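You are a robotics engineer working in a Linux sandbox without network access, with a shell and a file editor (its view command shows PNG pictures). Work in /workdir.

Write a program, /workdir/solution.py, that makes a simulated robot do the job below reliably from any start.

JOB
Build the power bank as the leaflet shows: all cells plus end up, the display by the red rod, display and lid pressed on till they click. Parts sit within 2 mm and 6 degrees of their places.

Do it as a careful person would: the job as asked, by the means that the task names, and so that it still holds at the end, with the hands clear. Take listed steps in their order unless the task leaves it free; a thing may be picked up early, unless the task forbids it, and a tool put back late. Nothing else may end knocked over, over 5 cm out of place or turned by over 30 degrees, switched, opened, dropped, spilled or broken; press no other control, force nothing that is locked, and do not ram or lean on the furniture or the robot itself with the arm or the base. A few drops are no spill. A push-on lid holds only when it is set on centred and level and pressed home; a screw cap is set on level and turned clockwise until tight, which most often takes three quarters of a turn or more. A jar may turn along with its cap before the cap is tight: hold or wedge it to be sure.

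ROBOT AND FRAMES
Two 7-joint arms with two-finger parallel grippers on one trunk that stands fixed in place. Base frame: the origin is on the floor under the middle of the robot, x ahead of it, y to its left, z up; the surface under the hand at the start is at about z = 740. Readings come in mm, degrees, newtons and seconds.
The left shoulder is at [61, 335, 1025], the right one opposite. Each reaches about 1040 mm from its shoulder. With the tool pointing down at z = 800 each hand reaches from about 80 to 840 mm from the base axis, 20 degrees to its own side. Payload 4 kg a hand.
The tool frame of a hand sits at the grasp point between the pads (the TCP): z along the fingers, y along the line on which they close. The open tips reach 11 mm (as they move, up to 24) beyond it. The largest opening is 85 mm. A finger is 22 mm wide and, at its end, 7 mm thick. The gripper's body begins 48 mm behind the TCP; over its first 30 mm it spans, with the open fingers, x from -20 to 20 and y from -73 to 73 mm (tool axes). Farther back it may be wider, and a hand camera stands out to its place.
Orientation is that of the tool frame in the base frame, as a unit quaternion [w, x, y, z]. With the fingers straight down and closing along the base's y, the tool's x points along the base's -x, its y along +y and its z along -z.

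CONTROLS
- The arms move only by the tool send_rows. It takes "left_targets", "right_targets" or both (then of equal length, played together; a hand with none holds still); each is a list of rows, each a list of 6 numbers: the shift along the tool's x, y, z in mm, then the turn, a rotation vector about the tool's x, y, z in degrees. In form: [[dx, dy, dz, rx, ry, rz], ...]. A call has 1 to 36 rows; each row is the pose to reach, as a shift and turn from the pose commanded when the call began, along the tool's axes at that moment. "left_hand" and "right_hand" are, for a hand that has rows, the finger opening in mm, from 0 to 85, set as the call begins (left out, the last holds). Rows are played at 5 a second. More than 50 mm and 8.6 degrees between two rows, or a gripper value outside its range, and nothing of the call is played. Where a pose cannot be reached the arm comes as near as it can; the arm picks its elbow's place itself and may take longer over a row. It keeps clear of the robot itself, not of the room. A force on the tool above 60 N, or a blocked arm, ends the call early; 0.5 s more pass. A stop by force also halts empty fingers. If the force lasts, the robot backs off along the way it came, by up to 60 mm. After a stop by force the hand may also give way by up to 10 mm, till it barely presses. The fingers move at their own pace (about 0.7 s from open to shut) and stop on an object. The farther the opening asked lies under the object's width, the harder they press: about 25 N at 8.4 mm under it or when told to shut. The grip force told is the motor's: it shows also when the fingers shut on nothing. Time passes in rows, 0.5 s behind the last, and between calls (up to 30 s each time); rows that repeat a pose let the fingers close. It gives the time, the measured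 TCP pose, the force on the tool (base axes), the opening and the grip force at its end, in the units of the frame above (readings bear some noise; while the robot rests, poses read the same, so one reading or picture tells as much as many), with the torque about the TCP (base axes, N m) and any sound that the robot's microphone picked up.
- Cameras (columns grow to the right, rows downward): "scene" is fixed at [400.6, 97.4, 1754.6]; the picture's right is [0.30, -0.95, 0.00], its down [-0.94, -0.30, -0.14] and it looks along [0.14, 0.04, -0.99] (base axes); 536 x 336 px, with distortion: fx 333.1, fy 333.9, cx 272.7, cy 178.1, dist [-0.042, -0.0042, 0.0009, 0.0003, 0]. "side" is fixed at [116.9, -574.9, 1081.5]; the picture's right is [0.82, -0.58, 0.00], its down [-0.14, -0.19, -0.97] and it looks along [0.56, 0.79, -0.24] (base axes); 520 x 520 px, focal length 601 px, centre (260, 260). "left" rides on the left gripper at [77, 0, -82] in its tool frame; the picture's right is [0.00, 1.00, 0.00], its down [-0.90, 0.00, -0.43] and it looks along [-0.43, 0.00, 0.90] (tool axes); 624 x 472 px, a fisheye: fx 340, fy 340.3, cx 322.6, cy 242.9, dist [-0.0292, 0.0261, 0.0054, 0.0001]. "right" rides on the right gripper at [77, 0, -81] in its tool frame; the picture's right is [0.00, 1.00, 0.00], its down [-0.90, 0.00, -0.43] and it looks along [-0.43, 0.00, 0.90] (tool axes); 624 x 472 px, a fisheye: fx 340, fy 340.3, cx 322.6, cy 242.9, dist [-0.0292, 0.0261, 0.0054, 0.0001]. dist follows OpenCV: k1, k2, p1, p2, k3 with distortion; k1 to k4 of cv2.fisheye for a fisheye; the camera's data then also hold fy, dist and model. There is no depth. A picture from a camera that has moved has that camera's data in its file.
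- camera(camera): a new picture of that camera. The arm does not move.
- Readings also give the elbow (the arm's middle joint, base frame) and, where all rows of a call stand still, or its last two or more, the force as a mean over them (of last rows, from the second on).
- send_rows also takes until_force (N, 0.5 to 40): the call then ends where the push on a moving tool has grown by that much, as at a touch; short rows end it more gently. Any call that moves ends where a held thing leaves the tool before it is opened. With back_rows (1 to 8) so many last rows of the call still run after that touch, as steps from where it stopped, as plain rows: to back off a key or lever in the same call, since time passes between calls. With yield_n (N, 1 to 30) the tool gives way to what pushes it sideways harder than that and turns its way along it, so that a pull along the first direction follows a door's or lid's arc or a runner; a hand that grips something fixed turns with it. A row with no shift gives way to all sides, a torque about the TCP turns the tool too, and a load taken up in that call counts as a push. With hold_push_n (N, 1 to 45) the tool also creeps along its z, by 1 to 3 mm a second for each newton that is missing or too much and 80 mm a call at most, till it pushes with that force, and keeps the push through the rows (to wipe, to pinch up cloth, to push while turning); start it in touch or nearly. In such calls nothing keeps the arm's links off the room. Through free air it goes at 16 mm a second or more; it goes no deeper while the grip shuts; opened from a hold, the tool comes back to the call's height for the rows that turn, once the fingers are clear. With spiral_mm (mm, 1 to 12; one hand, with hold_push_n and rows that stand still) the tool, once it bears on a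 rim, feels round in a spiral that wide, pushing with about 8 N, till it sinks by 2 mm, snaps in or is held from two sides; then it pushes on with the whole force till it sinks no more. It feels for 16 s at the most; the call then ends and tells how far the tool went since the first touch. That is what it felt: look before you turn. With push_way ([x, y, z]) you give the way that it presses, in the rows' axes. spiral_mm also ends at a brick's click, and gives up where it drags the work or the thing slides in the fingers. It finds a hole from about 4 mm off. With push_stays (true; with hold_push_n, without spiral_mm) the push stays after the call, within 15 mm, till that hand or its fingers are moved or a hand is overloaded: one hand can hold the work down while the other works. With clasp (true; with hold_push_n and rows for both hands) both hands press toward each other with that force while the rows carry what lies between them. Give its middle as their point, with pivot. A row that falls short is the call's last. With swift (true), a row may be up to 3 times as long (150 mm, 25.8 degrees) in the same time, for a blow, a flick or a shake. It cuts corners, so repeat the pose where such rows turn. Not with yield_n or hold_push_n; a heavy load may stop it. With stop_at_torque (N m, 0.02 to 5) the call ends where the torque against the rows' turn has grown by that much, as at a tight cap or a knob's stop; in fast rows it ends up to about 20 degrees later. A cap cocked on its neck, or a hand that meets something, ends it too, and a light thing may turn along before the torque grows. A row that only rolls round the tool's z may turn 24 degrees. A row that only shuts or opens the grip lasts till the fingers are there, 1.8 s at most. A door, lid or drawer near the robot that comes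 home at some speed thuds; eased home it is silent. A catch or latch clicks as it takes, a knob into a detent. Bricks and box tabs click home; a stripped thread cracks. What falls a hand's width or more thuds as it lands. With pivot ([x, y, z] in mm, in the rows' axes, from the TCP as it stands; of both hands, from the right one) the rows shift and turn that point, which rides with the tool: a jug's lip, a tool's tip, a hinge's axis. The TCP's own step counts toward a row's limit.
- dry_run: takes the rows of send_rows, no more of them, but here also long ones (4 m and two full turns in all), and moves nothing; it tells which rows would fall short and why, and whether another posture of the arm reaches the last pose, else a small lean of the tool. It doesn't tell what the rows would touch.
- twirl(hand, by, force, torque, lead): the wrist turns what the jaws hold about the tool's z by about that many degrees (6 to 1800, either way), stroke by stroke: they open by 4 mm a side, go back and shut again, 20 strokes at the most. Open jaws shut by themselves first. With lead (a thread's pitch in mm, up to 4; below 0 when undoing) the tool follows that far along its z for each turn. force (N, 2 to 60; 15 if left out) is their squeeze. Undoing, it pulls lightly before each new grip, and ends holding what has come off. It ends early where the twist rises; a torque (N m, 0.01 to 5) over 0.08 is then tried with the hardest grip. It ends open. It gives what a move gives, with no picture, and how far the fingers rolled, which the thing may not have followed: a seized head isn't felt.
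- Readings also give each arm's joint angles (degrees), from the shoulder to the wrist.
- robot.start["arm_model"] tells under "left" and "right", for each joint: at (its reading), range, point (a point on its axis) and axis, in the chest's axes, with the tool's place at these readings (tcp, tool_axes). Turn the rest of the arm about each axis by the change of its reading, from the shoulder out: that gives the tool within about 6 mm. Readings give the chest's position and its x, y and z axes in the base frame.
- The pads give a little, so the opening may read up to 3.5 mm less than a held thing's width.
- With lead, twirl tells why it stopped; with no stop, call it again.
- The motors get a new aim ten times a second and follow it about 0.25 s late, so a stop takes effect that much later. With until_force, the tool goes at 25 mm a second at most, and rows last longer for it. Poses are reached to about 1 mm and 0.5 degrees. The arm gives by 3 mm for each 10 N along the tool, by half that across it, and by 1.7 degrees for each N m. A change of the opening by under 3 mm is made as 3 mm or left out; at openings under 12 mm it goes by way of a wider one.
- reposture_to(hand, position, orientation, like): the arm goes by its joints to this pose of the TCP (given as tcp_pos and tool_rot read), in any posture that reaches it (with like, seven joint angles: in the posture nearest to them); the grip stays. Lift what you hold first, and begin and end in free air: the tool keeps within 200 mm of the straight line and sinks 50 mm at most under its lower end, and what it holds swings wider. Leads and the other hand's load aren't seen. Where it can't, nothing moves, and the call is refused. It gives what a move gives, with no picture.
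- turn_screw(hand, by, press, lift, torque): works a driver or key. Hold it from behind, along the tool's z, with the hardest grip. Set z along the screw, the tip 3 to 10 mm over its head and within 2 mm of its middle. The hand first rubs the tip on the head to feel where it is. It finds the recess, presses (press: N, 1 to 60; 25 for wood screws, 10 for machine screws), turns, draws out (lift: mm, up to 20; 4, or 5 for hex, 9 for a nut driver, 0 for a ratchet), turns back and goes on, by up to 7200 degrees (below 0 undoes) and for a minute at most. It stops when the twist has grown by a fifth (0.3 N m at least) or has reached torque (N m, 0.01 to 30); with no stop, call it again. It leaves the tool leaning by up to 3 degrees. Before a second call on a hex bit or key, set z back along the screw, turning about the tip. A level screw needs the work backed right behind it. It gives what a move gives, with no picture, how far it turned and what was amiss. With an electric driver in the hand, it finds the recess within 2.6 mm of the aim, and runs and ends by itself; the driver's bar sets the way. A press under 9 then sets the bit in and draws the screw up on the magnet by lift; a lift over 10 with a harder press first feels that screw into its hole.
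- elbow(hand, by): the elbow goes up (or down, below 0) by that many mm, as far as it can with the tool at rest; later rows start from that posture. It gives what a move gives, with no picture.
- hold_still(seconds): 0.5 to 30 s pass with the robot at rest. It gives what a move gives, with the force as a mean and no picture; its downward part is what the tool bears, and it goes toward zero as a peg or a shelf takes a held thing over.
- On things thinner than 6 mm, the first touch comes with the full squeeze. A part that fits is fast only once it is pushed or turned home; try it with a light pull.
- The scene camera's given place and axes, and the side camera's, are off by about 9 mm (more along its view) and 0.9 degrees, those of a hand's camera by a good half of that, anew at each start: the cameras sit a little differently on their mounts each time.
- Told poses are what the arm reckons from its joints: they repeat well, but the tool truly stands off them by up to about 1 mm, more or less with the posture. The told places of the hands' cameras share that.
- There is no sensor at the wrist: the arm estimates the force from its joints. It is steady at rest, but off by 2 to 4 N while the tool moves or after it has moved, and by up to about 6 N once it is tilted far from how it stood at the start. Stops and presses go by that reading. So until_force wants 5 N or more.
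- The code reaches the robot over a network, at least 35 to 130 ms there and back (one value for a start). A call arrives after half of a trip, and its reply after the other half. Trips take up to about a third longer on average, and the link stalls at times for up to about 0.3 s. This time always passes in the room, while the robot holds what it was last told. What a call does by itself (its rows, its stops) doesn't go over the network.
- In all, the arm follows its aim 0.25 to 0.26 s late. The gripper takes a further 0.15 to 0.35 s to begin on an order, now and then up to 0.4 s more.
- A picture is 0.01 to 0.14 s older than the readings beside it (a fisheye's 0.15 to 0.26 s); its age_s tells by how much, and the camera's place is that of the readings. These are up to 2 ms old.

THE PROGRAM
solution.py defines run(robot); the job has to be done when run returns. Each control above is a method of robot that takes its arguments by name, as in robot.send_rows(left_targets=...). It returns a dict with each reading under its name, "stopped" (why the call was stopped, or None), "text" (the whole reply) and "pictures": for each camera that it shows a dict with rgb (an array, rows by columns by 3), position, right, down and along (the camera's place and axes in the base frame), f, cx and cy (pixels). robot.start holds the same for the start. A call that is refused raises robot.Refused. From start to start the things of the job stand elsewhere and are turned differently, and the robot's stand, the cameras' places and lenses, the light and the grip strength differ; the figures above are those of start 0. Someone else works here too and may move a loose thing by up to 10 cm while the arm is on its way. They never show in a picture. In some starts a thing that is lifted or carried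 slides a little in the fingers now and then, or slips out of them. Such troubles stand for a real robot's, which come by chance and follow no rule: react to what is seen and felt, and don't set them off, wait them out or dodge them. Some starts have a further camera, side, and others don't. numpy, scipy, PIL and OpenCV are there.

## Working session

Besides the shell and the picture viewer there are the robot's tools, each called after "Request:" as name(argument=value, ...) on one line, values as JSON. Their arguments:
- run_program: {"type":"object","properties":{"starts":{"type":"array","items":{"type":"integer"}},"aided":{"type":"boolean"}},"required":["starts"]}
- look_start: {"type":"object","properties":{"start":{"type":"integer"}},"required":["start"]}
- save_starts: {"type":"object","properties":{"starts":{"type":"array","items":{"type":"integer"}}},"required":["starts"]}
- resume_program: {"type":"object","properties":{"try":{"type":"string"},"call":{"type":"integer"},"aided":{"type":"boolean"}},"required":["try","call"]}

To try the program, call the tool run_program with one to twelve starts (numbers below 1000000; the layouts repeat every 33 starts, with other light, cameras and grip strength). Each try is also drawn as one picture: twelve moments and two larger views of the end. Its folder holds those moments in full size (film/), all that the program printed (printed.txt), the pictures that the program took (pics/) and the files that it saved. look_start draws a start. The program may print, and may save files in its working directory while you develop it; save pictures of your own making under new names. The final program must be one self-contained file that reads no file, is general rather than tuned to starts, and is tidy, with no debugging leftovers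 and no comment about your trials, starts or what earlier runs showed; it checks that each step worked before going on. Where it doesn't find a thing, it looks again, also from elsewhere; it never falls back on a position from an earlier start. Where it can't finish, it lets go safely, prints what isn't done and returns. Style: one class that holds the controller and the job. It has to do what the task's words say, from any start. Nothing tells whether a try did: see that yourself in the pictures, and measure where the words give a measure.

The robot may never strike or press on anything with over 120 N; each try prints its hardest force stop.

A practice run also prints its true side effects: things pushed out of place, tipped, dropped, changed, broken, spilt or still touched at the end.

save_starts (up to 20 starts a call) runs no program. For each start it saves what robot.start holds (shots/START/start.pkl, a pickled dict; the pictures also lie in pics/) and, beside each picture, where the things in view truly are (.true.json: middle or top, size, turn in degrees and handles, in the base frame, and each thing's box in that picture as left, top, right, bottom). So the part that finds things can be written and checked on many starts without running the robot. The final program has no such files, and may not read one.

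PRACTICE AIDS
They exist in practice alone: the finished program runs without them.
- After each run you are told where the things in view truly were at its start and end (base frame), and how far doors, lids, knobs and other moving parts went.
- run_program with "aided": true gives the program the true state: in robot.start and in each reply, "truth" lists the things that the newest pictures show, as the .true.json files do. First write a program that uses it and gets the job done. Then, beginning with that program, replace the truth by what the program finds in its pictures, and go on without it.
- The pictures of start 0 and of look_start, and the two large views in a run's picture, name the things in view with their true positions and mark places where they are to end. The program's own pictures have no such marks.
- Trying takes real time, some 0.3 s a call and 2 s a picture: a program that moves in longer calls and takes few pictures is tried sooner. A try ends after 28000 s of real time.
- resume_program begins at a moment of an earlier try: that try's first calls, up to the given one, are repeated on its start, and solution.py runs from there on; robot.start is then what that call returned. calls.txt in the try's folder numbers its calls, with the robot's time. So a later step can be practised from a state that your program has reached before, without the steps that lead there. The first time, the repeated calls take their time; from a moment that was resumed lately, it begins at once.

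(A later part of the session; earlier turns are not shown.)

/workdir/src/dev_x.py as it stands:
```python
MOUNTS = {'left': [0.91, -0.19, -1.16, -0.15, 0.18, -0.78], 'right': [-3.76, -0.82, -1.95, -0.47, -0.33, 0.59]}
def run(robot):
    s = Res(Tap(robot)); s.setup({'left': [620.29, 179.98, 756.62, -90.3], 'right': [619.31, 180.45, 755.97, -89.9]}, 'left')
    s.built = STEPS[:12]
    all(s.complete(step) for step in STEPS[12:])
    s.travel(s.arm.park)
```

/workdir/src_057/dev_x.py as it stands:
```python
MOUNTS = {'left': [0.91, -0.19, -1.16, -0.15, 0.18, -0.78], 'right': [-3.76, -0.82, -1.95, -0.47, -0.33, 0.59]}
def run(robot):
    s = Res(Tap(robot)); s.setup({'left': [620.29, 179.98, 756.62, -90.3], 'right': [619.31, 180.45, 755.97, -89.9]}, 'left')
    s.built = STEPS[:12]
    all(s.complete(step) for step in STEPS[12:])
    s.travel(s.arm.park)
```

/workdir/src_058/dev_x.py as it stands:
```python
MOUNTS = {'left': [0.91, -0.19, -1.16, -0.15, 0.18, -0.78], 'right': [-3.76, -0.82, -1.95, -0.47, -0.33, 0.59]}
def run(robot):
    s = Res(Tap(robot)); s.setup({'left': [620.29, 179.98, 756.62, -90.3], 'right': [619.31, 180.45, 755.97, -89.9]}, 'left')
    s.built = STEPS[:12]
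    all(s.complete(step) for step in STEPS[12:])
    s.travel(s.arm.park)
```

```bash
cd /workdir; cat src/p3_ctl.py; sed -n 95,192p src/p2_parts.py
```

```text
class PowerBankBuilder:
    """The controller and the job. Once the jig is found, all poses count from it."""

    def __init__(self, robot):
        self.robot = robot
        self.reading = robot.start
        self.hand = "right"
        self.arms = {}
        for hand in ("left", "right"):
            shoulder = np.add(robot.start["arm_model"][hand]["point"][1], robot.start["chest position"])
            self.arms[hand] = SimpleNamespace(
                shoulder=shoulder, origin=np.eye(4), mount=MOUNT, aim=self.told(hand), doubt=np.ones(6),
                park=pointing((330, 1.25 * shoulder[1], BENCH + 260), 180), posture=robot.start[hand + "_joint angles"])
        self.loose = []
        self.built = []
        self.vacant = []
        self.tried = []
        self.load = None
        self.clicked = False

    # ------------------------------------------------------------ the arms

    @property
    def arm(self):
        return self.arms[self.hand]

    @property
    def tool(self):
        return inv(self.arm.origin) @ self.told(self.hand)

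    @property
    def opening(self):
        return self.reading[self.hand + "_opening"]

    def told(self, hand):
        w, x, y, z = self.reading[hand + "_tool_rot"]
        pose = shift(*self.reading[hand + "_tcp_pos"])
        pose[:3, :3] = Rotation.from_quat([x, y, z, w]).as_matrix()
        return pose

    def rebase(self, hand, origin):
        """Lets the hand's poses count from a new origin."""
        arm, back = self.arms[hand], inv(origin)
        arm.origin, arm.shoulder = arm.origin @ origin, apply(back, arm.shoulder)
        arm.aim, arm.park = back @ arm.aim, back @ arm.park

    def bearing(self, hand, point):
        dx, dy, _ = point - self.arms[hand].shoulder
        return np.degrees(np.arctan2(dy, dx))

    def twist(self, hand, tool):
        """The tool's heading against the arm's; the wrist cannot turn through its stop."""
        stop = 25 if hand == "right" else -25
        return (heading(tool) - self.bearing(hand, apply(tool, (0, 0, -WRIST))) - stop) % 360 + stop

    def reaches(self, hand, tool, reach=REACH):
        """Whether the arm can take the pose, with its elbow up and its wrist well within range."""
        wrist = apply(tool, (0, 0, -WRIST)) - self.arms[hand].shoulder
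        span = norm(wrist)
        if not (330 < span < reach and 35 < self.twist(hand, tool) < 325):
            return False
        rise = np.arcsin(wrist[2] / span) - np.arccos(
            (span ** 2 + FOREARM ** 2 - UPPER_ARM ** 2) / (2 * span * FOREARM))
        forearm = np.r_[np.cos(rise) * wrist[:2] / norm(wrist[:2]), np.sin(rise)]
        return 10 < np.degrees(np.arccos(forearm @ tool[:3, 2])) < 104

    def within_reach(self, tool, pivot):
        """The pose, leant about the pivot no more than the arm's length asks."""
        axis = np.cross(tool[:3, 2], pivot - self.arm.shoulder)
        nudge = shift(*pivot) @ from_row(np.r_[0, 0, 0, 0.5 * axis / norm(axis)]) @ shift(*-pivot)
        for _ in range(90):
            if norm(apply(tool, (0, 0, -WRIST)) - self.arm.shoulder) < REACH + 3:
                break
            tool = nudge @ tool
        return tool

    def between(self, start, goal, step):
        """Poses from start to goal, a row apart."""
        first = heading(start)
        turn = self.twist(self.hand, goal) - self.twist(self.hand, start)
        turn += wrap(heading(goal) - first - turn)
        upright = frame(yaw=-first) @ start
        swing = to_row(frame(yaw=-first - turn) @ goal @ inv(upright)) * (0, 0, 0, 1, 1, 1)
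        way = goal[:3, 3] - start[:3, 3]
        count = int(max(1, np.ceil(norm(way) / step), np.ceil(np.hypot(turn, norm(swing)) / 8)))
        poses = []
        for share in np.arange(1, count + 1) / count:
            pose = frame(yaw=first + share * turn) @ from_row(share * swing) @ upright
            pose[:3, 3] = start[:3, 3] + share * way
            poses.append(pose)
        return poses

    def play(self, path, **options):
        """Sends one call of rows; tells whether the arm was stopped on the way."""
        arm = self.arm
        options[self.hand + "_targets"] = [to_row(inv(arm.aim) @ pose).tolist() for pose in path]
        self.reading = self.robot.send_rows(**options)
        self.clicked |= "snap" in str(self.reading.get("heard"))
        stopped = self.reading["stopped"]
        error = to_row(inv(path[-1]) @ self.tool)
        travel = norm(path[-1][:3, 3] - arm.aim[:3, 3])
        free = not stopped and "until_force" not in options and norm(to_row(inv(arm.aim) @ path[-1])) > 2
        short = free and max(norm(error[:3]) / 6, norm(error[3:]) / 3) > 1
        if stopped or short:
            arm.aim, arm.doubt = self.tool, np.ones(6)
        elif free and travel > 2:
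            # Rows count from the pose last commanded, which shows only through noisy readings.
            doubt = arm.doubt + np.repeat([(travel / 300) ** 2, 0.01], 3)
            arm.doubt = doubt / (doubt + 1)
            arm.aim = path[-1] @ from_row(arm.doubt * error)
        else:
            arm.aim = path[-1]
        if self.load and (self.opening < self.load.hold.width - 4 or "left the tool" in str(stopped)):
            name, self.load = self.load.kind.name, None
            raise RuntimeError(f"the {name} slipped out of the fingers")
        if short:
            self.regain_posture()
            raise RuntimeError(f"the {self.hand} arm fell short")
        return bool(stopped)

    def regain_posture(self):
        """Takes the arm by its joints to an upright pose in its usual posture."""
        place = self.tool[:3, 3]
        tool = self.raised(pointing(place, self.bearing(self.hand, place) + 180), CEILING + 60)
        tool = self.arm.origin @ self.within_reach(tool, tool[:3, 3])
        x, y, z, w = Rotation.from_matrix(tool[:3, :3]).as_quat()
        self.reading = self.robot.reposture_to(
            hand=self.hand, position=tool[:3, 3].tolist(), orientation=[w, x, y, z], like=self.arm.posture)
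        self.arm.aim = self.tool

    def route(self, goals, step):
        """Rows from the present aim by way of the goals, all within the arm's reach."""
        path = [self.arm.aim]
        for start, goal in zip([self.arm.aim, *goals], goals):
            for pose in self.between(start, goal, step):
                path += self.between(path[-1], self.within_reach(pose, pose[:3, 3]), 49)
        return path[1:] or path

    def move(self, *goals, step=45, grip=None):
        """Takes the tool through free air by way of the goals."""
        path = self.route(goals, step)
        path.append(path[-1])
        options = {} if grip is None else {self.hand + "_hand": float(grip)}
        for first in range(0, len(path), 24):
            if self.play(path[first:first + 24], **options):
                raise RuntimeError(f"the {self.hand} arm was stopped on its way")

    def feel(self, goal, force, step=45):
        """Goes toward the goal until the force grows; tells whether it did."""
        step = max(step, norm(goal[:3, 3] - self.arm.aim[:3, 3]) / 34)
        return self.play(self.route([goal], step), until_force=force)

    def raised(self, tool, height=CEILING):
        """The pose, raised until the hand and its load are above a height."""
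        openings = self.load.hold.width if self.load else 0, 85
        boxes = [(tool, box) for opening in openings for box in hand_boxes(opening)]
        if self.load:
            boxes.append((tool @ self.load.pose, box_of(self.load.kind.body)))
        lowest = min(corners_of(pose, box)[:, 2].min() for pose, box in boxes)
        return shift(z=max(0, height - lowest)) @ tool

    def travel(self, goal, grip=None):
        """Up, across above everything on the bench, and down to the goal; upright if the wrist needs it."""
        ends = self.raised(self.arm.aim), self.raised(goal)
        corners = ends
        if not all(self.reaches(self.hand, pose, REACH + 5) for pose in self.route(ends, 45)):
            corners = ends[0], *[self.raised(pointing(pose[:3, 3], heading(pose))) for pose in ends], ends[1]
        self.move(*corners, goal, grip=grip)

    def use(self, hand):
        """Parks the other hand."""
        if hand != self.hand:
            self.travel(self.arm.park)
            self.hand = hand

    # ------------------------------------------------------------ seeing

    def look(self):
        self.reading = self.robot.hold_still(seconds=0.5)
        picture = self.robot.camera(camera=self.hand)["pictures"][self.hand]
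        left, _, right = np.linalg.svd(np.array([picture["right"], picture["down"], picture["along"]]).T)
        tool = self.told(self.hand)
        tool[:3, :3] = left @ right @ MOUNT[:3, :3].T
        tool = inv(self.arm.origin) @ tool
        image = cv2.GaussianBlur(picture["rgb"].astype(np.float32), (0, 0), 0.6)
        return SimpleNamespace(
            tool=tool, camera=tool @ self.arm.mount, hand_boxes=hand_boxes(self.opening)[1:] + [[-1.2], [1.2]],
            lens=[picture["f"], picture["fy"], picture["cx"], picture["cy"], *picture["dist"]],
            image=image, glare=glare_in(image))

    def view_from(self, spot, twist=180, tilt=0, distance=150):
        """Takes a picture of a spot from above it."""
        spot = np.asarray(spot, float)
        tool = pointing(spot, self.bearing(self.hand, spot) + twist, tilt) @ shift(-35, 0, -distance)
        self.travel(self.raised(self.within_reach(tool, spot)), grip=85)
        return self.look()

    def jig_in(self, view, near, half):
        """The jig's pose as one view shows it, or None."""
        plan = overhead([view], near, half, 2)
        top = shape(*JIG_FRAME)
        for _, pose in peaks(plan, *scan(plan, top.points[:, :2], top.normals, range(0, 180, 3)), 3, 30):
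            found = fit([view], top, pose, (8, 8, 15, 1.5, 1.5, 3), (6, 4, 3, 2, 2))
            found = fit([view], JIG, found.pose, (3, 3, 5, 1.5, 1.5, 1), (4, 3, 2, 2))
            reds = [tint_at([view], apply(found.pose, [(x, 0, z) for z in range(10, 70, 3)]))[0]
                    for x in (ROD, -ROD)]
            if found.score > 0.6 and abs(reds[0] - reds[1]) > 0.06:
                return found.pose @ frame(yaw=0 if reds[0] > reds[1] else 180)
        return None

    def find_jig(self):
        """Looks over the bench until the jig shows, and counts from there."""
        for hand, arm in self.arms.items():
            self.rebase(hand, inv(arm.origin) @ shift(z=BENCH - TABLE))
        for hand, x, y in (("left", 600, 150), ("left", 600, 330), ("left", 450, 200),
                           ("right", 600, 0), ("right", 600, -300), ("right", 450, -200)):
            self.use(hand)
            jig = self.jig_in(self.view_from((x, y, 0), distance=220), (x, y, 0), (200, 280))
            if jig is not None:
                for name in self.arms:
                    self.rebase(name, frame((*jig[:2, 3], 0), heading(jig)))
                return
        raise RuntimeError("the jig was not found")

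    def calibrate(self, views):
        """Finds how the camera sits on its mount from the jig and the fingers in the views."""
        sightings = [(view, self.jig_in(view, (0, 0, 0), (115, 55))) for view in views]
        sightings = [(view.tool, inv(view.camera) @ jig) for view, jig in sightings if jig is not None]
        if len(sightings) < 4:
            raise RuntimeError(f"the {self.hand} camera saw too little of the jig")
        tip = tip_length(self.opening)
        pads = shape(*[slab(side * (self.opening / 2 + 3.5), 3.5, 11, 0.2, -37.5, 0, "tbs") for side in (-1, 1)])
        pads_pose, pads_seen = frame((0, 0, tip), 90), []

        def misfit(unknown):
            mount, back = MOUNT @ from_row(unknown[:6]), inv(frame(unknown[6:9], unknown[9]))
            return np.concatenate(
                [unknown / (6, 6, 6, 0.6, 0.6, 0.6, 50, 50, 1, 5)]
                + [to_row(back @ tool @ mount @ jig) / (0.5, 0.5, 0.7, 0.8, 0.4, 0.1) for tool, jig in sightings]
                + [(apply(mount, tips) - pads_pose[:3, 3]) / 0.1 for tips in pads_seen])

        unknown = least_squares(misfit, np.zeros(10), loss="soft_l1").x
        unknown = least_squares(misfit, unknown, loss="cauchy", f_scale=2).x
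        mount = MOUNT @ from_row(unknown[:6])
        bare = [SimpleNamespace(**{**vars(view), "camera": mount, "hand_boxes": []}) for view in views]
        found = fit(bare, pads, pads_pose, (3, 3, 3, 0.01, 0.01, 0.01), (8, 5, 3, 2, 2))
        if found.score > 0.35:
            pads_seen.append(apply(inv(mount), found.pose[:3, 3]))
            unknown = least_squares(misfit, unknown, loss="soft_l1", f_scale=2).x
            unknown = least_squares(misfit, unknown, loss="cauchy", f_scale=2).x
        self.arm.mount, jig = MOUNT @ from_row(unknown[:6]), frame(unknown[6:9], unknown[9])
        self.rebase(self.hand, jig)
        for view in views:
            view.tool = inv(jig) @ view.tool
            view.camera = view.tool @ self.arm.mount

    def survey(self, hand, spots, twist=180):
        """Pictures of the hand's half of a region."""
        self.use(hand)
        side = 1 if hand == "right" else -1
        return [self.view_from((side * x, y, 0), twist, distance=205) for x, y in spots]

    def first_look(self):
        """Calibrates both cameras and finds the parts."""
        self.find_jig()
        views, (spots, *region) = [], ON_MAT
        for hand in self.arms:
            self.use(hand)
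            own = [self.view_from((0, 0, 0), twist, tilt)
                   for twist, tilt in ((180, -15), (100, -15), (100, 15), (260, 15), (260, -15))]
            views += self.survey(hand, spots)
            self.calibrate(own + views[-len(spots):])
        self.take_stock(views, *region)

    def missing(self, kind):
        """How many parts of a kind are neither built in nor known to lie on the bench."""
        return sum(step.kind is kind for step in STEPS[len(self.built):]) - sum(
            part.kind is kind for part in self.loose)

    def accept(self, findings, least):
        """Takes the best findings of missing parts for true, down to a least merit."""
        for part in findings:
            part.merit -= 0.4 * sum(other.kind is part.kind and norm(other.pose[:3, 3] - part.pose[:3, 3]) < 10
                                    for other in self.vacant)
        for part in sorted(findings, key=lambda part: -part.merit):
            if (part.merit > least and self.missing(part.kind)
                    and not any(overlap(part, bodies(other)) for other in self.loose)):
                self.loose.append(part)

    def take_stock(self, views, centre, half, least=0.8):
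        """Searches a region of the views for missing parts: as they usually rest, toppled, and on other things."""
        def sweep(ways, raised=False):
            things = self.surroundings(self.loose)
            self.accept([part for kind, rest in ways if self.missing(kind)
                         for part in search(views, kind, rest, centre, half, things, raised)], least)

        usual = [(kind, kind.rests[0]) for kind in KINDS.values()] + [(BUTTON, BUTTON.rests[1])]
        sweep(usual)
        if self.missing(CELL):
            cells = [part for part in self.loose + self.built if part.kind is CELL]
            self.accept(search_slanted(views, centre, half, self.surroundings(self.loose), cells), least)
        sweep([(SLEEVE, SLEEVE.rests[1])])
        sweep(usual, raised=True)

    def confirm(self, views):
        """Forgets the loose parts that the views do not clearly show where they were."""
        known, self.loose = self.loose, []
        for part in known:
            near = nearest_views(views, part.spot[:3, 3])
            found = examine(near, part.kind, part.rest, part.spot, self.surroundings(without(known, part)),
                            earlier=part.views)
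            if found.shows and found.score > 0.45:
                self.loose.append(found)

    return SimpleNamespace(pose=shift(z=spans[2]) @ turn, foot=foot, upright=not (pitch or roll))


def grip_of(width, tip, span, length, offsets=(0,), pose=shift(), tilts=(0, 15, 30, 45, 60), max_tilt=30, cost=0):
    """A way to take a part by two faces that are width apart and 2 * length long.

    tip is the usual height of the finger tips on the part and span the heights that they may have;
    pose places the grip, offsets move it along the faces and tilts lean the hand; max_tilt is
    the most that the hand may lean while it fits the part, below 0 for a grip that only moves it;
    cost marks a grip that holds poorly.
    """
    return SimpleNamespace(width=width, tip=tip, span=span, length=length, offsets=offsets,
                           pose=pose, tilts=tilts, max_tilt=max_tilt, cost=cost)


def kind_of(name, prisms, colour, grips, lying=(), directed=False, mottle=0.11):
    """A kind of part: colour is its tint and mottle how far it may look off that,
    lying its other ways to lie; directed if its ends differ."""
    body = prisms[0]
    return SimpleNamespace(
        name=name, model=shape(*prisms), body=body, colour=np.array(colour), mottle=mottle, grips=grips,
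        directed=directed, round=body.half[0] == body.radius, repeating=any(prism.x == BORES[0] for prism in prisms),
        solids=[body] + [prism for prism in prisms[1:] if "o" in prism.edges or not prism.edges],
        rests=[resting(body, *angles) for angles in ((), *lying)])


def end_grip(width, tip, span):
    """A grip from beyond an end of a long part, to draw it out of a tight spot."""
    return grip_of(width, tip, span, 62, (-56, 56), tilts=(0, 30, 45, 60), max_tilt=-1)


NEUTRAL = (-0.02, -0.03)
ALONG = (0, -18, 18, -36, 36)
SPRING_BOARD = kind_of(
    "spring board", [slab(0, 70, 11, 7.4, 0, 1.6, "t"), *rod_holes(1.6), *[disc(x, 6.4, 0, 1.6, "h") for x in BORES],
                     slab(0, 58.4, 6.4, 6.4, 1.6, 5.2)],
    (-0.25, -0.21), [grip_of(22, -3.5, (-5.8, -2), 60, ALONG),
                     grip_of(12.6, 1.8, (1.8, 2), 60, (0, -PITCH, PITCH), tilts=(0,), cost=6.5)], mottle=0.17)
GREY_HOLDER = kind_of(
    "grey holder", [slab(0, 70.5, 12, 7.6, 0, 18, "tbs"), *rod_holes(18), *[disc(x, 9.5, 0, 18, "h") for x in BORES]],
    NEUTRAL, [grip_of(24, 5, (2, 11), 60, ALONG), end_grip(24, 9, (2, 13))])
CELL = kind_of(
    "cell", [disc(0, 9.1, 0, 65), disc(0, 9.05, 1, 64, "tbs"), disc(0, 7.4, 0, 65, "h"), disc(0, 3.3, 0, 65, "h")],
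    (0.12, 0.22), [grip_of(18.2, 35, (20, 55), 0),
                   grip_of(18.2, 26, (20, 55), 0, (-3, 3), tilts=(45, 60, 90, 135), max_tilt=-1),
                   *[grip_of(width, tip, (-9, 9), 32, offsets, frame((0, 0, 32.5), 0, pitch) @ frame(yaw=yaw), (0,), -1)
                     for width, tip, offsets, yaw in ((18.2, -3, range(-27, 28, 9), 0), (65, -2, (0, -6, 6), 90))
                     for pitch in (90, -90)]],
    [(90, 0), (0, 180)], mottle=0.09)
WHITE_HOLDER = kind_of(
    "white holder", [slab(0, 70.5, 12, 7.55, 0, 12, "tbs"), *rod_holes(12), *[disc(x, 4.5, 0, 12, "h") for x in BORES]],
    NEUTRAL, [grip_of(24, 2.5, (2, 7), 60, ALONG), end_grip(24, 2.5, (2, 7))])
CONTROL_BOARD = kind_of(
    "control board", [slab(0, 70, 11, 7.4, 0, 1.6, "t"), *rod_holes(1.6),
                      *[slab(x, 7.4, 3.7, 0.2, 1.6, 13.3, "to") for x in (-44, -22)],
                      slab(12, 4.5, 4.5, 0.2, 1.6, 5.2, "to"), slab(42, 13, 5.9, 0.2, 1.6, 5.1, "tbo")],
    (-0.11, 0.2), [grip_of(7.4, 3.8, (2.8, 8), 17, (0, -11, 11), shift(x=-33))], directed=True)
DISPLAY = kind_of(
    "display", [slab(0, 15, 8, 0.3, 0, 8, "bs"), slab(0, 14.25, 7.15, 0.2, 0, 8, "h"),
                slab(-1.2, 10.75, 4.65, 0.2, 0, 8, "h"), slab(10.4, 1, 1.85, 0.2, 0, 8, "h"),
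                *[slab(x, 1.85, 2.65, 0.2, 0, 8, "h") for x in (-8.25, -3.65, 0.9, 5.5)]],
    (-0.04, 0), [grip_of(16, 2.2, (2, 4.5), 14, (0, -8, 8), max_tilt=15),
                 grip_of(30, 2, (2, 4.5), 6, (0, -5, 5), frame(yaw=90), max_tilt=-1)], directed=True)
BUTTON = kind_of(
    "button", [disc(0, 6, 1.5, 10.5), disc(0, 5.95, 1.5, 9.5, "tso"), disc(0, 7.3, 0.45, 1.5, "b")],
    (0.26, -0.2), [grip_of(12, 2.8, (2, 6), 0, (0, -6, 6), max_tilt=15),
                   grip_of(12, -3.5, (-4, 7.5), 0, (-2.5, 2.5), tilts=(45,), max_tilt=-1),
                   grip_of(10.5, -4, (-6, 0), 0, (0, -6, 6), frame((0, 0, 5.25), roll=90), (0,), -1)], [(96, 0)])
SLEEVE = kind_of(
    "sleeve", [slab(0, 73, 14.6, 10, 0, 88, "tbs"), slab(0, 71.5, 13.1, 8.5, 0, 88, "h")],
    (-0.07, -0.06), [grip_of(29.2, 63, (40, 75), 60, ALONG), end_grip(29.2, 63, (40, 75))], [(0, 90)])
LID = kind_of(
    "lid", [slab(0, 73, 14.55, 10.2, 6.5, 9, "tbo"), *[slab(x, 8, 4.2, 0.2, 0, 9, "h") for x in (-44, -22)],
            disc(12, 6.8, 0, 9, "h"), slab(42, 15.8, 8.6, 0.2, 0, 9, "h")],
    NEUTRAL, [grip_of(29, 4.5, (2, 4.5), 60, ALONG[:3], max_tilt=0),
              grip_of(29, 2, (2, 5), 60, ALONG, max_tilt=-1), end_grip(29, 2, (2, 5))], directed=True)


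def step_of(kind, x, z, entry, touch, on=None, aside=55, drop=0, clicks=False):
    """A step of the leaflet: the part's seat in the jig, the height at which it first meets the stack,
    where on it the finger tips may press, the part that it is aligned with, how far beside the stack
    it is checked and how far above its seat it is let go."""
    return SimpleNamespace(kind=kind, pose=shift(x, 0, z), entry=entry, touch=touch, on=on, aside=aside,
                           drop=drop, clicks=clicks)


STEPS = [
    step_of(SPRING_BOARD, 0, 4.2, 84, shift(z=5.2), drop=5),
    step_of(GREY_HOLDER, 0, 5.9, 84, shift(z=18)),
    *[step_of(CELL, x, 8.8, 24, frame((0, 0, 65), 90), on=GREY_HOLDER) for x in BORES],
    step_of(WHITE_HOLDER, 0, 64, 84, shift(z=12)),
    step_of(CONTROL_BOARD, 0, 75.7, 84, shift(-33, 0, 13.3)),
    step_of(DISPLAY, 42, 81.3, 85, shift(z=8), on=CONTROL_BOARD, aside=44, drop=0.7, clicks=True),
    step_of(BUTTON, 12, 82.2, 85, None, on=CONTROL_BOARD, aside=44),
    step_of(SLEEVE, 0, 0, 86, shift(-7, -16, 88), on=WHITE_HOLDER),
    step_of(LID, 0, 82, 90, shift(-7, 0, 9), on=CONTROL_BOARD, aside=44, drop=2, clicks=True)]
KINDS = {step.kind.name: step.kind for step in STEPS}
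NUDGES = np.array([(0, -0.9), (0, 0.9), (-1, 0), (1, 0)])
```

```bash
cd /workdir; cat tools/mkx.py; cat src/dev_r.py; cat src/dev_base.py; cat src/dev_log.py; ls -d */ | head -20; tail -30 $(ls -d */058_start526)/calls.txt | cut -c1-260
```

```text
import re,sys
run,hand,body=sys.argv[1],sys.argv[2],sys.argv[3]
O={};M={}
for l in open(f'/workdir/runs/{run}/log.txt'):
    if l.startswith('CAL'):
        a,b=re.findall(r'\[(.*?)\]',l);h=l.split()[1];O[h]=list(map(float,a.split()))[:4];M[h]=list(map(float,b.split()))
open('/workdir/src/dev_x.py','w').write(f"MOUNTS = {M}\ndef run(robot):\n    s = Res(Tap(robot)); s.setup({O}, '{hand}')\n"+''.join('    '+l+'\n' for l in body.split(';')))
class Res(Dev):
    def setup(s, origins, hand):
        for h, o in origins.items(): s.rebase(h, frame(o[:3], o[3]))
        for h, m in MOUNTS.items(): s.arms[h].mount = MOUNT @ from_row(np.array(m))
        s.hand = hand


import pickle, time
np.set_printoptions(precision=2, suppress=True, linewidth=200)
NAMES = {'green spring board': 'spring board', 'tall grey cell holder': 'grey holder', 'purple cell': 'cell', 'white cell holder': 'white holder',
         'blue control board': 'control board', 'charge display': 'display', 'orange button': 'button', 'aluminium sleeve': 'sleeve', 'black port lid': 'lid', 'black end cap': 'cap'}
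LOG = open('log.txt', 'w')
def log(*a): LOG.write(" ".join(map(str, a)) + "\n"); LOG.flush()
import warnings; warnings.filterwarnings("ignore", "Gimbal")
def show(p): return np.r_[p[:3, 3], Rotation.from_matrix(p[:3, :3]).as_euler('ZYX', degrees=True)]
FORCE = False
_fit = fit
def fit(views, model, guess, spread, *a, **k):
    f = _fit(views, model, guess, spread, *a, **k)
    if Dev.verbose and k.get('start') is None:
        name = next((s.kind.name for s in STEPS if s.kind.model is model), 'jig')
        log('    fit', name, 'sc %.2f' % f.score, 'n', sum(len(m.points) for m in f.matches), 'pose', show(f.pose), 'd', to_row(inv(guess) @ f.pose))
    return f
class Dev(PowerBankBuilder):
    n = 0; verbose = False; calls = 0; metas = []
    def look(s):
        v = super().look(); d = {k: x for k, x in vars(v).items() if k not in ('image', 'glare')}
        d.update(hand=s.hand, load=s.load and (s.load.kind.name, s.load.pose), built=len(s.built), opening=s.opening, origin=s.arm.origin, mount=s.arm.mount)
        d['image'] = s.robot.last; pickle.dump(d, open(f'v{s.n:02d}.pkl', 'wb')); v.n = s.n; s.n += 1
        log('  view', v.n, 't %.0f' % s.reading['clock'])
        if s.robot.truth is not None and Dev.verbose: s.note_truth()
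        return v
    def note_truth(s):
        back = inv(s.arm.origin)
        for t in s.robot.truth:
            if t['name'] in NAMES:
                c = apply(back, t['centre']); k = NAMES[t['name']]
                if not any(o[0] == k and norm(np.subtract(o[1], t['centre'])) < 1.5 for o in s.metas):
                    s.metas.append((k, t['centre'])); log('      T', k, c, t['yaw'] + 90, t['tilt'])
    def play(s, path, **o):
        try: return super().play(path, **o)
        finally:
            r = s.reading; h = s.hand; e = to_row(inv(path[-1]) @ s.tool)
            if r['stopped'] or 'until_force' in o or r.get('heard') or len(path) < 3 or norm(e[:3]) > 1.2:
                log('  mv', h[0], 'call', s.robot.n, 't %.0f' % r['clock'], show(s.tool)[:4], 'e', e[:3], o.get('until_force', ''), 'STOP' if r['stopped'] else '', r['stopped'] if r['stopped'] and 'until_force' not in o else '', 'F', r[h + '_wrist_force'], 'o', r[h + '_opening'], r.get('heard') or '', 'load', s.load and show(s.tool @ s.load.pose))
    def take_stock(s, *a, **k):
        Dev.verbose = False; t = time.process_time(); super().take_stock(*a, **k); Dev.verbose = True
        log('STOCK %.0fs' % (time.process_time() - t))
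        for p in s.loose if len(a[0]) > 1 else s.loose[-1:]: log('   ', p.kind.name, p.rest.upright, show(p.pose), 'sc %.2f st %.2f m %.2f' % (getattr(p, 'score', 0), getattr(p, 'stain', 0), getattr(p, 'merit', 0)))
    def calibrate(s, views):
        super().calibrate(views); log('CAL', s.hand, show(s.arm.origin), to_row(inv(MOUNT) @ s.arm.mount))
        for v in views:
            d = pickle.load(open(f'v{v.n:02d}.pkl', 'rb')); d.update(tool=v.tool, camera=v.camera, origin=s.arm.origin, mount=s.arm.mount); pickle.dump(d, open(f'v{v.n:02d}.pkl', 'wb'))
    def choose(s, step):
        t = time.process_time(); p = super().choose(step)
        log('PLAN', len(s.built), step.kind.name, 'call', s.robot.n, p and (('SHOVE', p.part.kind.name, p.hand, p.push, show(p.part.pose @ p.hold.approach)) if p.push is not None else (p.part.kind.name, p.hand, p.hold.name, p.hold.roll, 'cost %.1f' % p.cost, ('detour', show(p.goal)) if p.moved else 'direct')), '%.0fs' % (time.process_time() - t)); return p
    def refit_load(s, *a, **k):
        old = s.load.pose; ok = super().refit_load(*a, **k); log('  HAND', s.load.kind.name, to_row(inv(old) @ s.load.pose), '' if ok else 'UNSEEN'); return ok
    def review(s, p):
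        ok = super().review(p); log('  REVIEW', p.kind.name, ok, show(p.pose), 'sc %.2f st %.2f' % (getattr(p, 'score', 0), getattr(p, 'stain', 0))); return ok
    def travel(s, goal, **k):
        if s.load: log('  HIGH', s.load.kind.name)
        super().travel(goal, **k)
    def regain_posture(s):
        log('SHORT', s.reading['text'][:600]); super().regain_posture()
    def lower(s, *a):
        ok = super().lower(*a); log('  LOWER', a[0].kind.name, a[2:3], ok); return ok
    def seen_seated(s, step):
        ok = super().seen_seated(step); log('  SEATED', step.kind.name, ok); return ok and not (FORCE and step.touch is not None)
    def button_seated(s, step, *a):
        ok = super().button_seated(step, *a); log('  SEATED', step.kind.name, ok); return ok
    def felt_seated(s, step, *a):
        ok = super().felt_seated(step, *a); log('  FELT', step.kind.name, ok); return ok or (FORCE and not step.clicks)
class Tap:
    def __init__(s, robot): s.r = robot; s.n = 0; s.start = robot.start; s.Refused = robot.Refused; s.truth = None
    def __getattr__(s, name):
        def call(**k):
            s.n += 1; out = getattr(s.r, name)(**k)
            if name == 'camera': s.last = out['pictures'][k['camera']]['rgb']; s.truth = out.get('truth')
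            elif name != 'send_rows' and out.get('heard'): log('  HEARD', name, out['heard'])
            return out
        return call
_print = print
def print(*a): log('PRINT', *a)
def run(robot):
    try: Dev(Tap(robot)).build()
    except Exception:
        import traceback; log(traceback.format_exc()); _print(traceback.format_exc().splitlines()[-1][:150])
pics/
runs/
shots/
src/
src_036/
src_046/
src_052/
src_054/
src_057/
src_058/
start0/
tools/
view/
593 1063.3 s send_rows
594 1064.4 s hold_still
595 1064.5 s camera
596 1066.9 s send_rows
597 1071.6 s send_rows
598 1072.7 s hold_still
599 1072.8 s camera
600 1074.0 s send_rows
601 1075.6 s send_rows
602 1076.6 s send_rows
603 1077.7 s hold_still
604 1077.8 s camera
605 1079.1 s send_rows
606 1085.9 s send_rows
607 1088.7 s send_rows
608 1089.8 s hold_still
609 1089.9 s camera
610 1091.7 s send_rows
611 1094.7 s send_rows
612 1095.7 s send_rows
613 1097.1 s send_rows
614 1098.3 s send_rows
615 1099.3 s send_rows
616 1105.3 s send_rows
617 1106.4 s send_rows
618 1107.5 s send_rows
619 1110.2 s send_rows
620 1111.4 s send_rows
621 1112.6 s send_rows
622 1116.2 s send_rows
```

```bash
cd /workdir; for s in 526 523 521; do echo == $s; awk '/PLAN 1[0-9] lid/{f=1} f' runs/058_start$s/log.txt | grep -v "view\|  fit jig" | tail -22 | cut -c1-230; done; tail -20 runs/058_start526/printed.txt | cut -c1-200
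```

```text
== 526
    fit lid sc 0.73 n 389 pose [-207.66  -80.45  -10.61  -76.42    0.04   -0.02] d [ 0.3  -0.07 -0.05 -0.08 -0.38  0.08]
    fit lid sc 0.72 n 389 pose [-207.66  -80.47  -10.62  -76.42    0.04   -0.02] d [-0.69 -0.07 -0.06 -0.08 -0.37  0.08]
    fit lid sc 0.73 n 389 pose [-207.66  -80.44  -10.6   -76.42    0.04   -0.02] d [ 1.28 -0.07 -0.03 -0.08 -0.38  0.08]
  HAND lid [ 0.3  -0.07 -0.05 -0.08 -0.38  0.08] 
    fit lid sc 0.77 n 389 pose [ -0.53 -43.61 100.1   -0.03  -0.16   0.23] d [ 0.12 -0.03 -0.39 -0.07 -0.29  0.  ]
    fit lid sc 0.63 n 391 pose [ -0.7  -43.55  98.67  -0.     0.67   0.34] d [-0.05  0.04  0.68  0.04  0.53  0.03]
    fit lid sc 0.63 n 390 pose [ -0.68 -43.56  98.48  -0.02   0.52   0.35] d [-0.03  0.04  2.99  0.05  0.39  0.01]
    fit lid sc 0.63 n 390 pose [ -0.65 -43.57  98.3   -0.04   0.37   0.35] d [-0.01  0.05  5.31  0.04  0.23 -0.01]
    fit lid sc 0.42 n 393 pose [ -1.32 -44.    94.55  -0.48   4.19   0.27] d [-0.68 -0.39  4.06 -0.02  4.06 -0.47]
    fit lid sc 0.29 n 402 pose [ -0.67 -43.94  89.31  -0.91   2.46   0.28] d [-0.02 -0.34  1.32 -0.01  2.33 -0.89]
  HAND lid [ 0.12 -0.03 -0.39 -0.07 -0.29  0.  ] 
    fit control board sc 0.51 n 68 pose [ 0.38 -0.02 75.8   0.03  0.04 -0.01] d [ 0.54  0.19  0.14 -0.01  0.05 -0.03]
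  mv l call 611 t 1095 [  0.4    0.09 112.6  179.99] e [-0.27  0.09 -0.61] 6   F [-0.4, -0.7, 0.5] o 28.7  load [ 0.64  0.03 83.2   0.07  0.06 -0.07]
  LOWER lid (np.float64(-1.0),) True
  mv l call 612 t 1096 [  0.4    0.19 113.5  179.99] e [-0.   0.1  0.3]    F [-0.7, -0.4, -0.4] o 28.7  load [ 0.56  0.05 84.1   0.08  0.22 -0.23]
  mv l call 613 t 1097 [  0.4    0.19 113.5  179.99] e [-0.   0.1  0.3]    F [-0.8, -0.6, -0.2] o 38.4  load None
  mv l call 615 t 1099 [  0.6    0.09 164.2  180.  ] e [-0.2   0.   -0.32]    F [-1.2, -0.5, 0.5] o 38.4  load None
  mv l call 617 t 1106 [ -7.2   -0.23 134.5    0.24] e [-0.2   0.23 -0.28]    F [-0.2, -0.1, 1.6] o 0.0  load None
  mv l call 618 t 1108 [ -7.2    0.37 119.9    0.24] e [-0.2  -0.37  0.32] 9   F [-0.4, -0.3, 2.2] o 0.0  load None
  mv l call 619 t 1110 [ -6.7    0.57 116.7    0.16] e [  0.3   -0.57 -16.48] 8 STOP  F [0.2, 0.0, 2.1] o 0.0 snap load None
  mv l call 620 t 1111 [ -6.7    0.57 116.6    0.24] e [ 0.04 -0.14 -1.9 ] 15   F [-0.8, 0.0, 4.2] o 0.0  load None
  FELT lid True
== 523
  HAND lid [ 0.05 -0.01  0.02  0.03  0.09 -0.  ] 
    fit control board sc 0.81 n 68 pose [ 0.68  0.23 75.82 -0.03  0.04 -0.04] d [ 0.44  0.58  0.12 -0.04  0.04 -0.1 ]
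  mv l call 578 t 1068 [  0.67   0.58 111.73 179.93] e [ 0.23  0.28 -0.94] 6   F [2.0, 0.3, 2.4] o 28.9  load [ 0.38  0.5  83.56 -0.03  0.14 -0.03]
  LOWER lid (np.float64(-1.0),) True
  mv l call 579 t 1068 [  0.97   0.38 112.23 179.93] e [-0.3 -0.2  0.7]    F [2.1, 0.8, 1.0] o 28.9  load [ 0.64  0.26 84.06 -0.03  0.22 -0.11]
  mv l call 580 t 1070 [  0.67   0.38 113.43 179.93] e [ 0.07 -0.16 -0.65]    F [1.7, -0.1, 0.4] o 39.2  load None
  mv l call 582 t 1072 [  0.17   0.68 162.73 179.77] e [0.48 0.06 0.17]    F [-0.6, 0.6, -0.2] o 39.2  load None
  mv l call 584 t 1079 [ -6.93   0.57 134.03   0.25] e [ 0.07 -0.57  0.18]    F [0.0, -0.7, -0.1] o 0.0  load None
  mv l call 585 t 1080 [ -7.03   0.37 120.53   0.25] e [-0.03 -0.37 -0.32] 9   F [1.3, -0.7, 0.6] o 0.0  load None
  mv l call 586 t 1083 [ -7.03   0.87 116.73   0.25] e [ -0.03  -0.87 -16.52] 8 STOP  F [0.0, 0.4, 1.4] o 0.0  load None
  mv l call 587 t 1084 [ -6.93   0.47 116.53   0.25] e [ 0.14  0.26 -1.8 ] 15   F [1.3, 0.4, 3.2] o 0.0  load None
  mv l call 588 t 1086 [ -6.93   0.77 116.43   0.25] e [ 0.19 -0.18 -3.7 ] 15   F [0.5, 0.7, 6.3] o 0.0  load None
  mv l call 589 t 1087 [ -6.93   0.97 116.33   0.25] e [ 0.23 -0.51 -5.6 ] 15   F [0.0, 1.0, 9.2] o 0.0  load None
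  mv l call 590 t 1088 [ -6.83   1.37 116.23   0.25] e [ 0.38 -1.05 -7.5 ] 15   F [-1.3, 1.4, 12.1] o 0.0  load None
  mv l call 591 t 1089 [ -6.43   1.07 116.03   0.41] e [ 0.82 -0.89 -9.3 ] 15   F [-0.9, 1.8, 14.5] o 0.0  load None
  mv l call 592 t 1090 [ -6.33   1.37 115.93   0.41] e [  0.97  -1.33 -11.19] 15   F [-2.9, 2.3, 18.1] o 0.0  load None
  mv l call 593 t 1092 [ -6.33   1.57 115.93   0.41] e [  1.01  -1.66 -13.19] 15   F [-3.6, 2.5, 20.9] o 0.0  load None
  mv l call 594 t 1093 [ -6.44   1.87 115.93   0.41] e [  0.96  -2.1  -15.19] 15   F [-4.3, 3.0, 23.5] o 0.0  load None
  mv l call 595 t 1094 [ -6.44   1.77 115.83   0.41] e [  1.    -2.14 -17.09] 15   F [-4.6, 2.4, 26.9] o 0.0  load None
  mv l call 596 t 1095 [ -6.53  -0.83 148.73   0.25] e [0.82 0.48 0.  ]    F [1.6, 1.5, 0.1] o 0.0 snap load None
  FELT lid True
  mv l call 597 t 1099 [-237.27 -289.4   244.63   89.86] e [ 0.7   0.92 -1.  ]    F [-1.4, -0.6, -0.2] o 0.0  load None
== 521
    fit lid sc 0.63 n 386 pose [  0.45 -44.35  99.27  -0.06   0.63   0.13] d [-0.09 -0.02  5.92  0.    0.63  0.01]
    fit lid sc 0.44 n 393 pose [ -0.3  -43.86  95.43   0.42   4.42   0.2 ] d [-0.85  0.46  4.59  0.05  4.42  0.48]
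    fit lid sc 0.28 n 395 pose [  0.23 -43.96  89.9    0.96   2.28   0.16] d [-0.31  0.36  1.56  0.02  2.28  1.03]
  HAND lid [ 0.06 -0.02 -0.04  0.05 -0.02  0.  ] 
    fit control board sc 0.54 n 68 pose [ 0.33 -0.34 75.7   0.    0.02  0.  ] d [ 0.38 -0.12  0.07  0.01  0.02  0.03]
  mv l call 476 t 841 [   0.68   -0.35  112.11 -179.96] e [-0.17 -0.09 -0.81] 6   F [-0.4, -0.3, 2.3] o 28.8  load [ 0.56 -0.41 83.31 -0.09 -0.09  0.02]
  LOWER lid (np.float64(-1.0),) True
  mv l call 477 t 842 [   0.68   -0.35  113.51 -179.96] e [ 0.  -0.  -0.2]    F [0.3, -0.1, 1.0] o 28.8  load [ 0.52 -0.37 84.71 -0.09 -0.01  0.1 ]
  mv l call 478 t 844 [   0.68   -0.35  113.61 -179.96] e [ 0.   -0.   -0.26]    F [0.1, -0.2, 1.1] o 39.1  load None
  mv l call 480 t 846 [   0.98    0.05  163.51 -179.96] e [-0.3   0.4  -0.15]    F [0.7, 0.1, 0.7] o 39.1  load None
  mv l call 482 t 853 [ -6.72   0.34 134.21  -0.04] e [ 0.28 -0.34  0.01]    F [0.7, 0.5, 0.0] o 0.0  load None
  mv l call 483 t 854 [ -6.62  -0.16 119.81  -0.04] e [0.38 0.16 0.41] 9   F [-0.2, 0.2, 0.4] o 0.0  load None
  mv l call 484 t 856 [ -6.42   0.44 116.31  -0.04] e [  0.58  -0.44 -16.09] 8 STOP  F [-0.3, 0.5, 2.5] o 0.0  load None
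  mv l call 485 t 858 [ -6.42  -0.06 116.21  -0.04] e [ 0.04  0.37 -1.9 ] 15   F [0.2, 0.2, 4.5] o 0.0  load None
  mv l call 486 t 859 [ -6.42  -0.06 116.11  -0.04] e [ 0.08  0.23 -3.8 ] 15   F [0.3, 0.2, 7.1] o 0.0  load None
  mv l call 487 t 860 [ -6.42   0.24 116.01  -0.04] e [ 0.11 -0.2  -5.7 ] 15   F [-0.5, 0.5, 10.0] o 0.0  load None
  mv l call 488 t 861 [ -6.42   0.34 115.91   0.04] e [ 0.15 -0.43 -7.6 ] 15   F [-1.1, 0.7, 12.8] o 0.0  load None
  mv l call 489 t 862 [ -6.32   0.74 115.81   0.04] e [ 0.29 -0.96 -9.5 ] 15   F [-1.8, 1.0, 15.8] o 0.0  load None
  mv l call 490 t 863 [ -6.32   0.94 115.91   0.04] e [  0.33  -1.3  -11.6 ] 15   F [-2.9, 1.4, 19.1] o 0.0  load None
  mv l call 491 t 864 [ -6.42   0.94 115.01   0.04] e [  0.26  -1.43 -12.7 ] 15   F [-2.5, 1.2, 20.5] o 0.0 snap load None
  mv l call 492 t 866 [ -6.42   1.14 114.91  -0.04] e [  0.3   -1.76 -14.6 ] 15   F [-3.3, 1.2, 23.5] o 0.0  load None
  FELT lid True
```

```bash
cd /workdir; ls runs/058_start526 | grep -v pkl; for s in 526 523; do echo == $s; grep -n "snap\|HEARD\|PLAN\|PRINT" runs/058_start$s/log.txt | cut -c1-200 | tail -16; done
```

```text
calls.txt
film
film.png
log.txt
pics
printed.txt
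solution.py
== 526
437:PLAN 8 white holder call 310 ('white holder', 'left', (0, -18, 0, 0), 0, 'cost 2.5', 'direct') 0s
476:PLAN 9 control board call 336 ('control board', 'left', (0, 0, 0, 0), 0, 'cost 1.0', 'direct') 0s
511:PLAN 10 display call 362 ('display', 'right', (1, 0, -15, 180), 0, 'cost 9.5', ('detour', array([ 90. , 100. , -10.5,  45. ,   0. ,   0. ]))) 1s
540:PLAN 10 display call 385 ('display', 'left', (0, 0, 0, 180), 0, 'cost 0.5', 'direct') 0s
546:PLAN 10 display call 389 ('display', 'left', (0, 0, 0, 0), 0, 'cost 0.0', 'direct') 0s
553:PLAN 10 display call 392 ('display', 'left', (0, 0, 0, 180), 0, 'cost 0.0', 'direct') 0s
587:  mv l call 416 t 750 [ 41.4    1.21 108.1   -0.17] e [  1.2   -1.73 -12.68] 15   F [-3.4, -0.4, 19.9] o 16.0 snap load [42.59  1.41 81.39 -0.11  0.2   0.38]
598:PLAN 11 button call 427 ('button', 'left', (0, 0, 0, 0), 0, 'cost 0.0', 'direct') 0s
615:PRINT Setback: the button slipped out of the fingers
635:PLAN 11 button call 470 ('button', 'left', (0, 0, 0, 0), 0, 'cost 1.6', 'direct') 0s
672:PLAN 12 sleeve call 496 ('sleeve', 'left', (0, 0, -15, 0), -4, 'cost 12.9', ('detour', array([  0. , 100. , -10.5,   0. ,   0. ,   0. ]))) 1s
707:PLAN 12 sleeve call 519 ('sleeve', 'left', (0, 0, 0, 0), 0, 'cost 0.0', 'direct') 0s
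755:PLAN 13 lid call 549 ('lid', 'left', (0, 0, 0, 0), 0, 'cost 0.0', 'direct') 0s
773:PRINT Setback: the lid slipped out of the fingers
786:PLAN 13 lid call 591 ('lid', 'left', (0, 0, 0, 0), 0, 'cost 0.5', 'direct') 0s
820:  mv l call 619 t 1110 [ -6.7    0.57 116.7    0.16] e [  0.3   -0.57 -16.48] 8 STOP  F [0.2, 0.0, 2.1] o 0.0 snap load None
== 523
390:PLAN 6 cell call 261 ('cell', 'left', (0, 0, 0, 0), 0, 'cost 0.0', 'direct') 0s
435:PLAN 7 cell call 287 ('cell', 'left', (0, 0, 0, 0), 0, 'cost 0.0', 'direct') 0s
481:PLAN 8 white holder call 313 ('white holder', 'left', (0, 0, 0, 0), 0, 'cost 0.0', 'direct') 0s
520:PLAN 9 control board call 339 ('control board', 'left', (0, 0, -30, 0), 0, 'cost 4.1', 'direct') 0s
538:PRINT Setback: the control board slipped out of the fingers
565:PLAN 9 control board call 381 ('control board', 'right', (0, 0, -30, 0), 0, 'cost 3.6', 'direct') 0s
604:PLAN 10 display call 406 ('display', 'right', (0, 0, -15, 180), 0, 'cost 8.6', ('detour', array([ 90. , 100. , -10.5,  90. ,   0. ,   0. ]))) 1s
631:PRINT Setback: the display slipped out of the fingers
653:PLAN 10 display call 453 ('display', 'left', (0, 0, 0, 180), 0, 'cost 0.0', 'direct') 0s
668:PLAN 10 display call 462 ('display', 'left', (0, -8, 0, 180), 0, 'cost 0.9', 'direct') 0s
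682:PLAN 10 display call 471 ('display', 'left', (0, 8, -15, 180), 0, 'cost 1.9', 'direct') 0s
715:  mv l call 495 t 908 [ 28.07   0.13 108.93  -0.44] e [ 2.57 -1.21 -7.62] 15   F [-1.1, 0.4, 14.6] o 15.9 snap load [42.56  0.35 76.67 -0.2   0.09  0.35]
726:PLAN 11 button call 506 ('button', 'right', (0, 0, -15, 0), 0, 'cost 1.5', 'direct') 0s
763:PLAN 12 sleeve call 532 ('sleeve', 'left', (0, 0, 0, 0), 0, 'cost 0.5', 'direct') 0s
808:PLAN 13 lid call 559 ('lid', 'left', (0, 0, 0, 0), 0, 'cost 0.0', 'direct') 0s
852:  mv l call 596 t 1095 [ -6.53  -0.83 148.73   0.25] e [0.82 0.48 0.  ]    F [1.6, 1.5, 0.1] o 0.0 snap load None
```

```bash
cd /workdir; python3 tools/mkx.py 058_start526 left "s.built = STEPS[:-1];s.arm.aim = shift(z=-1.9) @ s.tool;[s.feel(shift(z=-2) @ s.arm.aim, 15, 1) for _ in range(9)];s.move(s.raised(shift(z=50) @ s.arm.aim));s.felt_seated(STEPS[-1])"; bash tools/mk.sh dev_r.py dev_x.py
```

```text
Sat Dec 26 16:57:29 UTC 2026
```

Request:
resume_program(try="058_start526", call=620)

```text
start 526: the program ran to its end; ended at 1138 s after 22 calls; force stops 0; side effects: none; picture: runs/059_start526/film.png
truly, at the start (base frame, mm): green spring board middle [730.0, -35.0, 755.0], turned -90.0 degrees; tall grey cell holder middle [690.0, 395.0, 755.0], turned -90.0 degrees; purple cell middle [525.0, 32.0, 778.0], turned 103.0 degrees; purple cell middle [560.0, -35.0, 778.0], turned -90.0 degrees; purple cell middle [560.0, -90.0, 778.0], turned -90.0 degrees; purple cell middle [615.0, 20.0, 778.0], turned -90.0 degrees; purple cell middle [615.0, -35.0, 778.0], turned -90.0 degrees; purple cell middle [615.0, -90.0, 778.0], turned -90.0 degrees; white cell holder middle [630.0, 395.0, 752.0], turned -90.0 degrees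; blue control board middle [671.0, 109.0, 753.0], turned 82.0 degrees; orange button middle [737.0, 239.0, 751.0], turned 108.0 degrees; aluminium sleeve middle [779.0, 452.0, 790.0], turned 106.0 degrees; charge display middle [783.0, -65.0, 750.0], turned -90.0 degrees; black port lid middle [533.0, 433.0, 750.0], turned 152.0 degrees; black end cap middle [620.0, 180.0, 795.0], turned -90.0 degrees; green job board middle [675.0, 180.0, 759.0], turned -90.0 degrees
truly, at the end (base frame, mm): green spring board middle [621.0, 180.0, 763.0], turned -90.0 degrees; tall grey cell holder middle [621.0, 180.0, 771.0], turned -90.0 degrees; purple cell middle [621.0, 211.0, 798.0], turned -107.0 degrees; purple cell middle [621.0, 232.0, 798.0], turned 60.0 degrees; purple cell middle [621.0, 170.0, 798.0], turned -15.0 degrees; purple cell middle [620.0, 191.0, 798.0], turned 58.0 degrees; purple cell middle [621.0, 149.0, 798.0], turned 60.0 degrees; purple cell middle [621.0, 128.0, 798.0], turned 56.0 degrees; white cell holder middle [621.0, 180.0, 827.0], turned 90.0 degrees; blue control board middle [621.0, 179.0, 839.0], turned -90.0 degrees; orange button middle [621.0, 167.0, 844.0], turned -12.0 degrees; aluminium sleeve middle [621.0, 180.0, 801.0], turned -90.0 degrees; charge display middle [621.0, 137.0, 842.0], turned -90.0 degrees; black port lid middle [620.0, 179.0, 845.0], turned -90.0 degrees; black end cap middle [620.0, 180.0, 795.0], turned -90.0 degrees; green job board middle [675.0, 180.0, 759.0], turned -90.0 degrees
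```

```bash
cd /workdir; cat runs/059_start526/log.txt | cut -c1-200
```

```text
  mv l call 1 t 1112 [ -6.6    0.67 116.5    0.32] e [ 0.01 -0.22 -3.8 ] 15   F [-1.3, 0.3, 7.7] o 0.0  load None
  mv l call 2 t 1113 [ -6.7    0.67 116.5    0.24] e [-0.09 -0.22 -5.8 ] 15   F [-1.4, -0.1, 10.5] o 0.0  load None
  mv l call 3 t 1114 [ -6.7    0.87 116.4    0.24] e [-0.09 -0.43 -7.7 ] 15   F [-2.3, 0.2, 13.4] o 0.0  load None
  mv l call 4 t 1115 [ -6.7    1.07 116.2    0.24] e [-0.08 -0.64 -9.5 ] 15   F [-3.1, 1.5, 17.7] o 0.0  load None
  mv l call 5 t 1116 [ -6.6    1.07 116.2    0.24] e [  0.02  -0.65 -11.5 ] 15   F [-3.3, 2.1, 20.5] o 0.0  load None
  mv l call 6 t 1117 [ -6.6    1.27 116.1    0.24] e [  0.02  -0.86 -13.4 ] 15   F [-4.1, 2.6, 23.4] o 0.0  load None
  mv l call 7 t 1118 [ -6.6    1.77 116.2    0.24] e [  0.03  -1.37 -15.49] 15   F [-4.9, 2.9, 26.6] o 0.0  load None
  mv l call 8 t 1119 [ -6.71   1.97 116.2    0.32] e [ -0.07  -1.57 -17.49] 15   F [-5.0, 2.4, 29.3] o 0.0  load None
  mv l call 9 t 1120 [ -6.51   2.47 116.1    0.32] e [  0.13  -2.08 -19.39] 15   F [-5.5, 2.6, 32.1] o 0.0  load None
  mv l call 12 t 1124 [ -7.    -0.43 120.3   -0.24] e [ 0.    0.43 -0.08] 9   F [-0.5, 0.4, 1.3] o 0.0  load None
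  mv l call 13 t 1127 [ -6.9   -0.33 116.7   -0.25] e [  0.1    0.33 -16.48] 8 STOP  F [-1.2, -1.5, 1.8] o 0.0  load None
  mv l call 14 t 1128 [ -7.1    0.37 116.6   -0.16] e [-0.17 -0.84 -1.9 ] 15   F [-0.3, 0.6, 4.9] o 0.0  load None
  mv l call 15 t 1129 [ -7.1    0.47 116.6   -0.16] e [-0.13 -1.09 -3.9 ] 15   F [-1.4, -0.7, 7.7] o 0.0  load None
  mv l call 16 t 1130 [ -7.1    0.07 116.5   -0.16] e [-0.09 -0.83 -5.8 ] 15   F [-1.3, -0.5, 10.3] o 0.0  load None
  mv l call 17 t 1132 [ -7.1    0.27 116.4   -0.16] e [-0.05 -1.17 -7.7 ] 15   F [-2.1, 0.0, 13.2] o 0.0  load None
  mv l call 18 t 1133 [ -7.1    0.57 116.4   -0.16] e [-0.02 -1.62 -9.69] 15   F [-2.9, 0.3, 16.3] o 0.0  load None
  mv l call 19 t 1134 [ -7.1    0.77 116.3   -0.16] e [  0.02  -1.96 -11.59] 15   F [-3.8, 0.8, 19.4] o 0.0  load None
  mv l call 20 t 1135 [ -7.     0.87 116.3   -0.16] e [  0.15  -2.21 -13.59] 15   F [-4.2, 1.6, 22.5] o 0.0  load None
  mv l call 21 t 1136 [ -7.     0.77 116.2   -0.16] e [  0.19  -2.25 -15.49] 15   F [-4.2, 1.5, 24.9] o 0.0  load None
  FELT lid False
```

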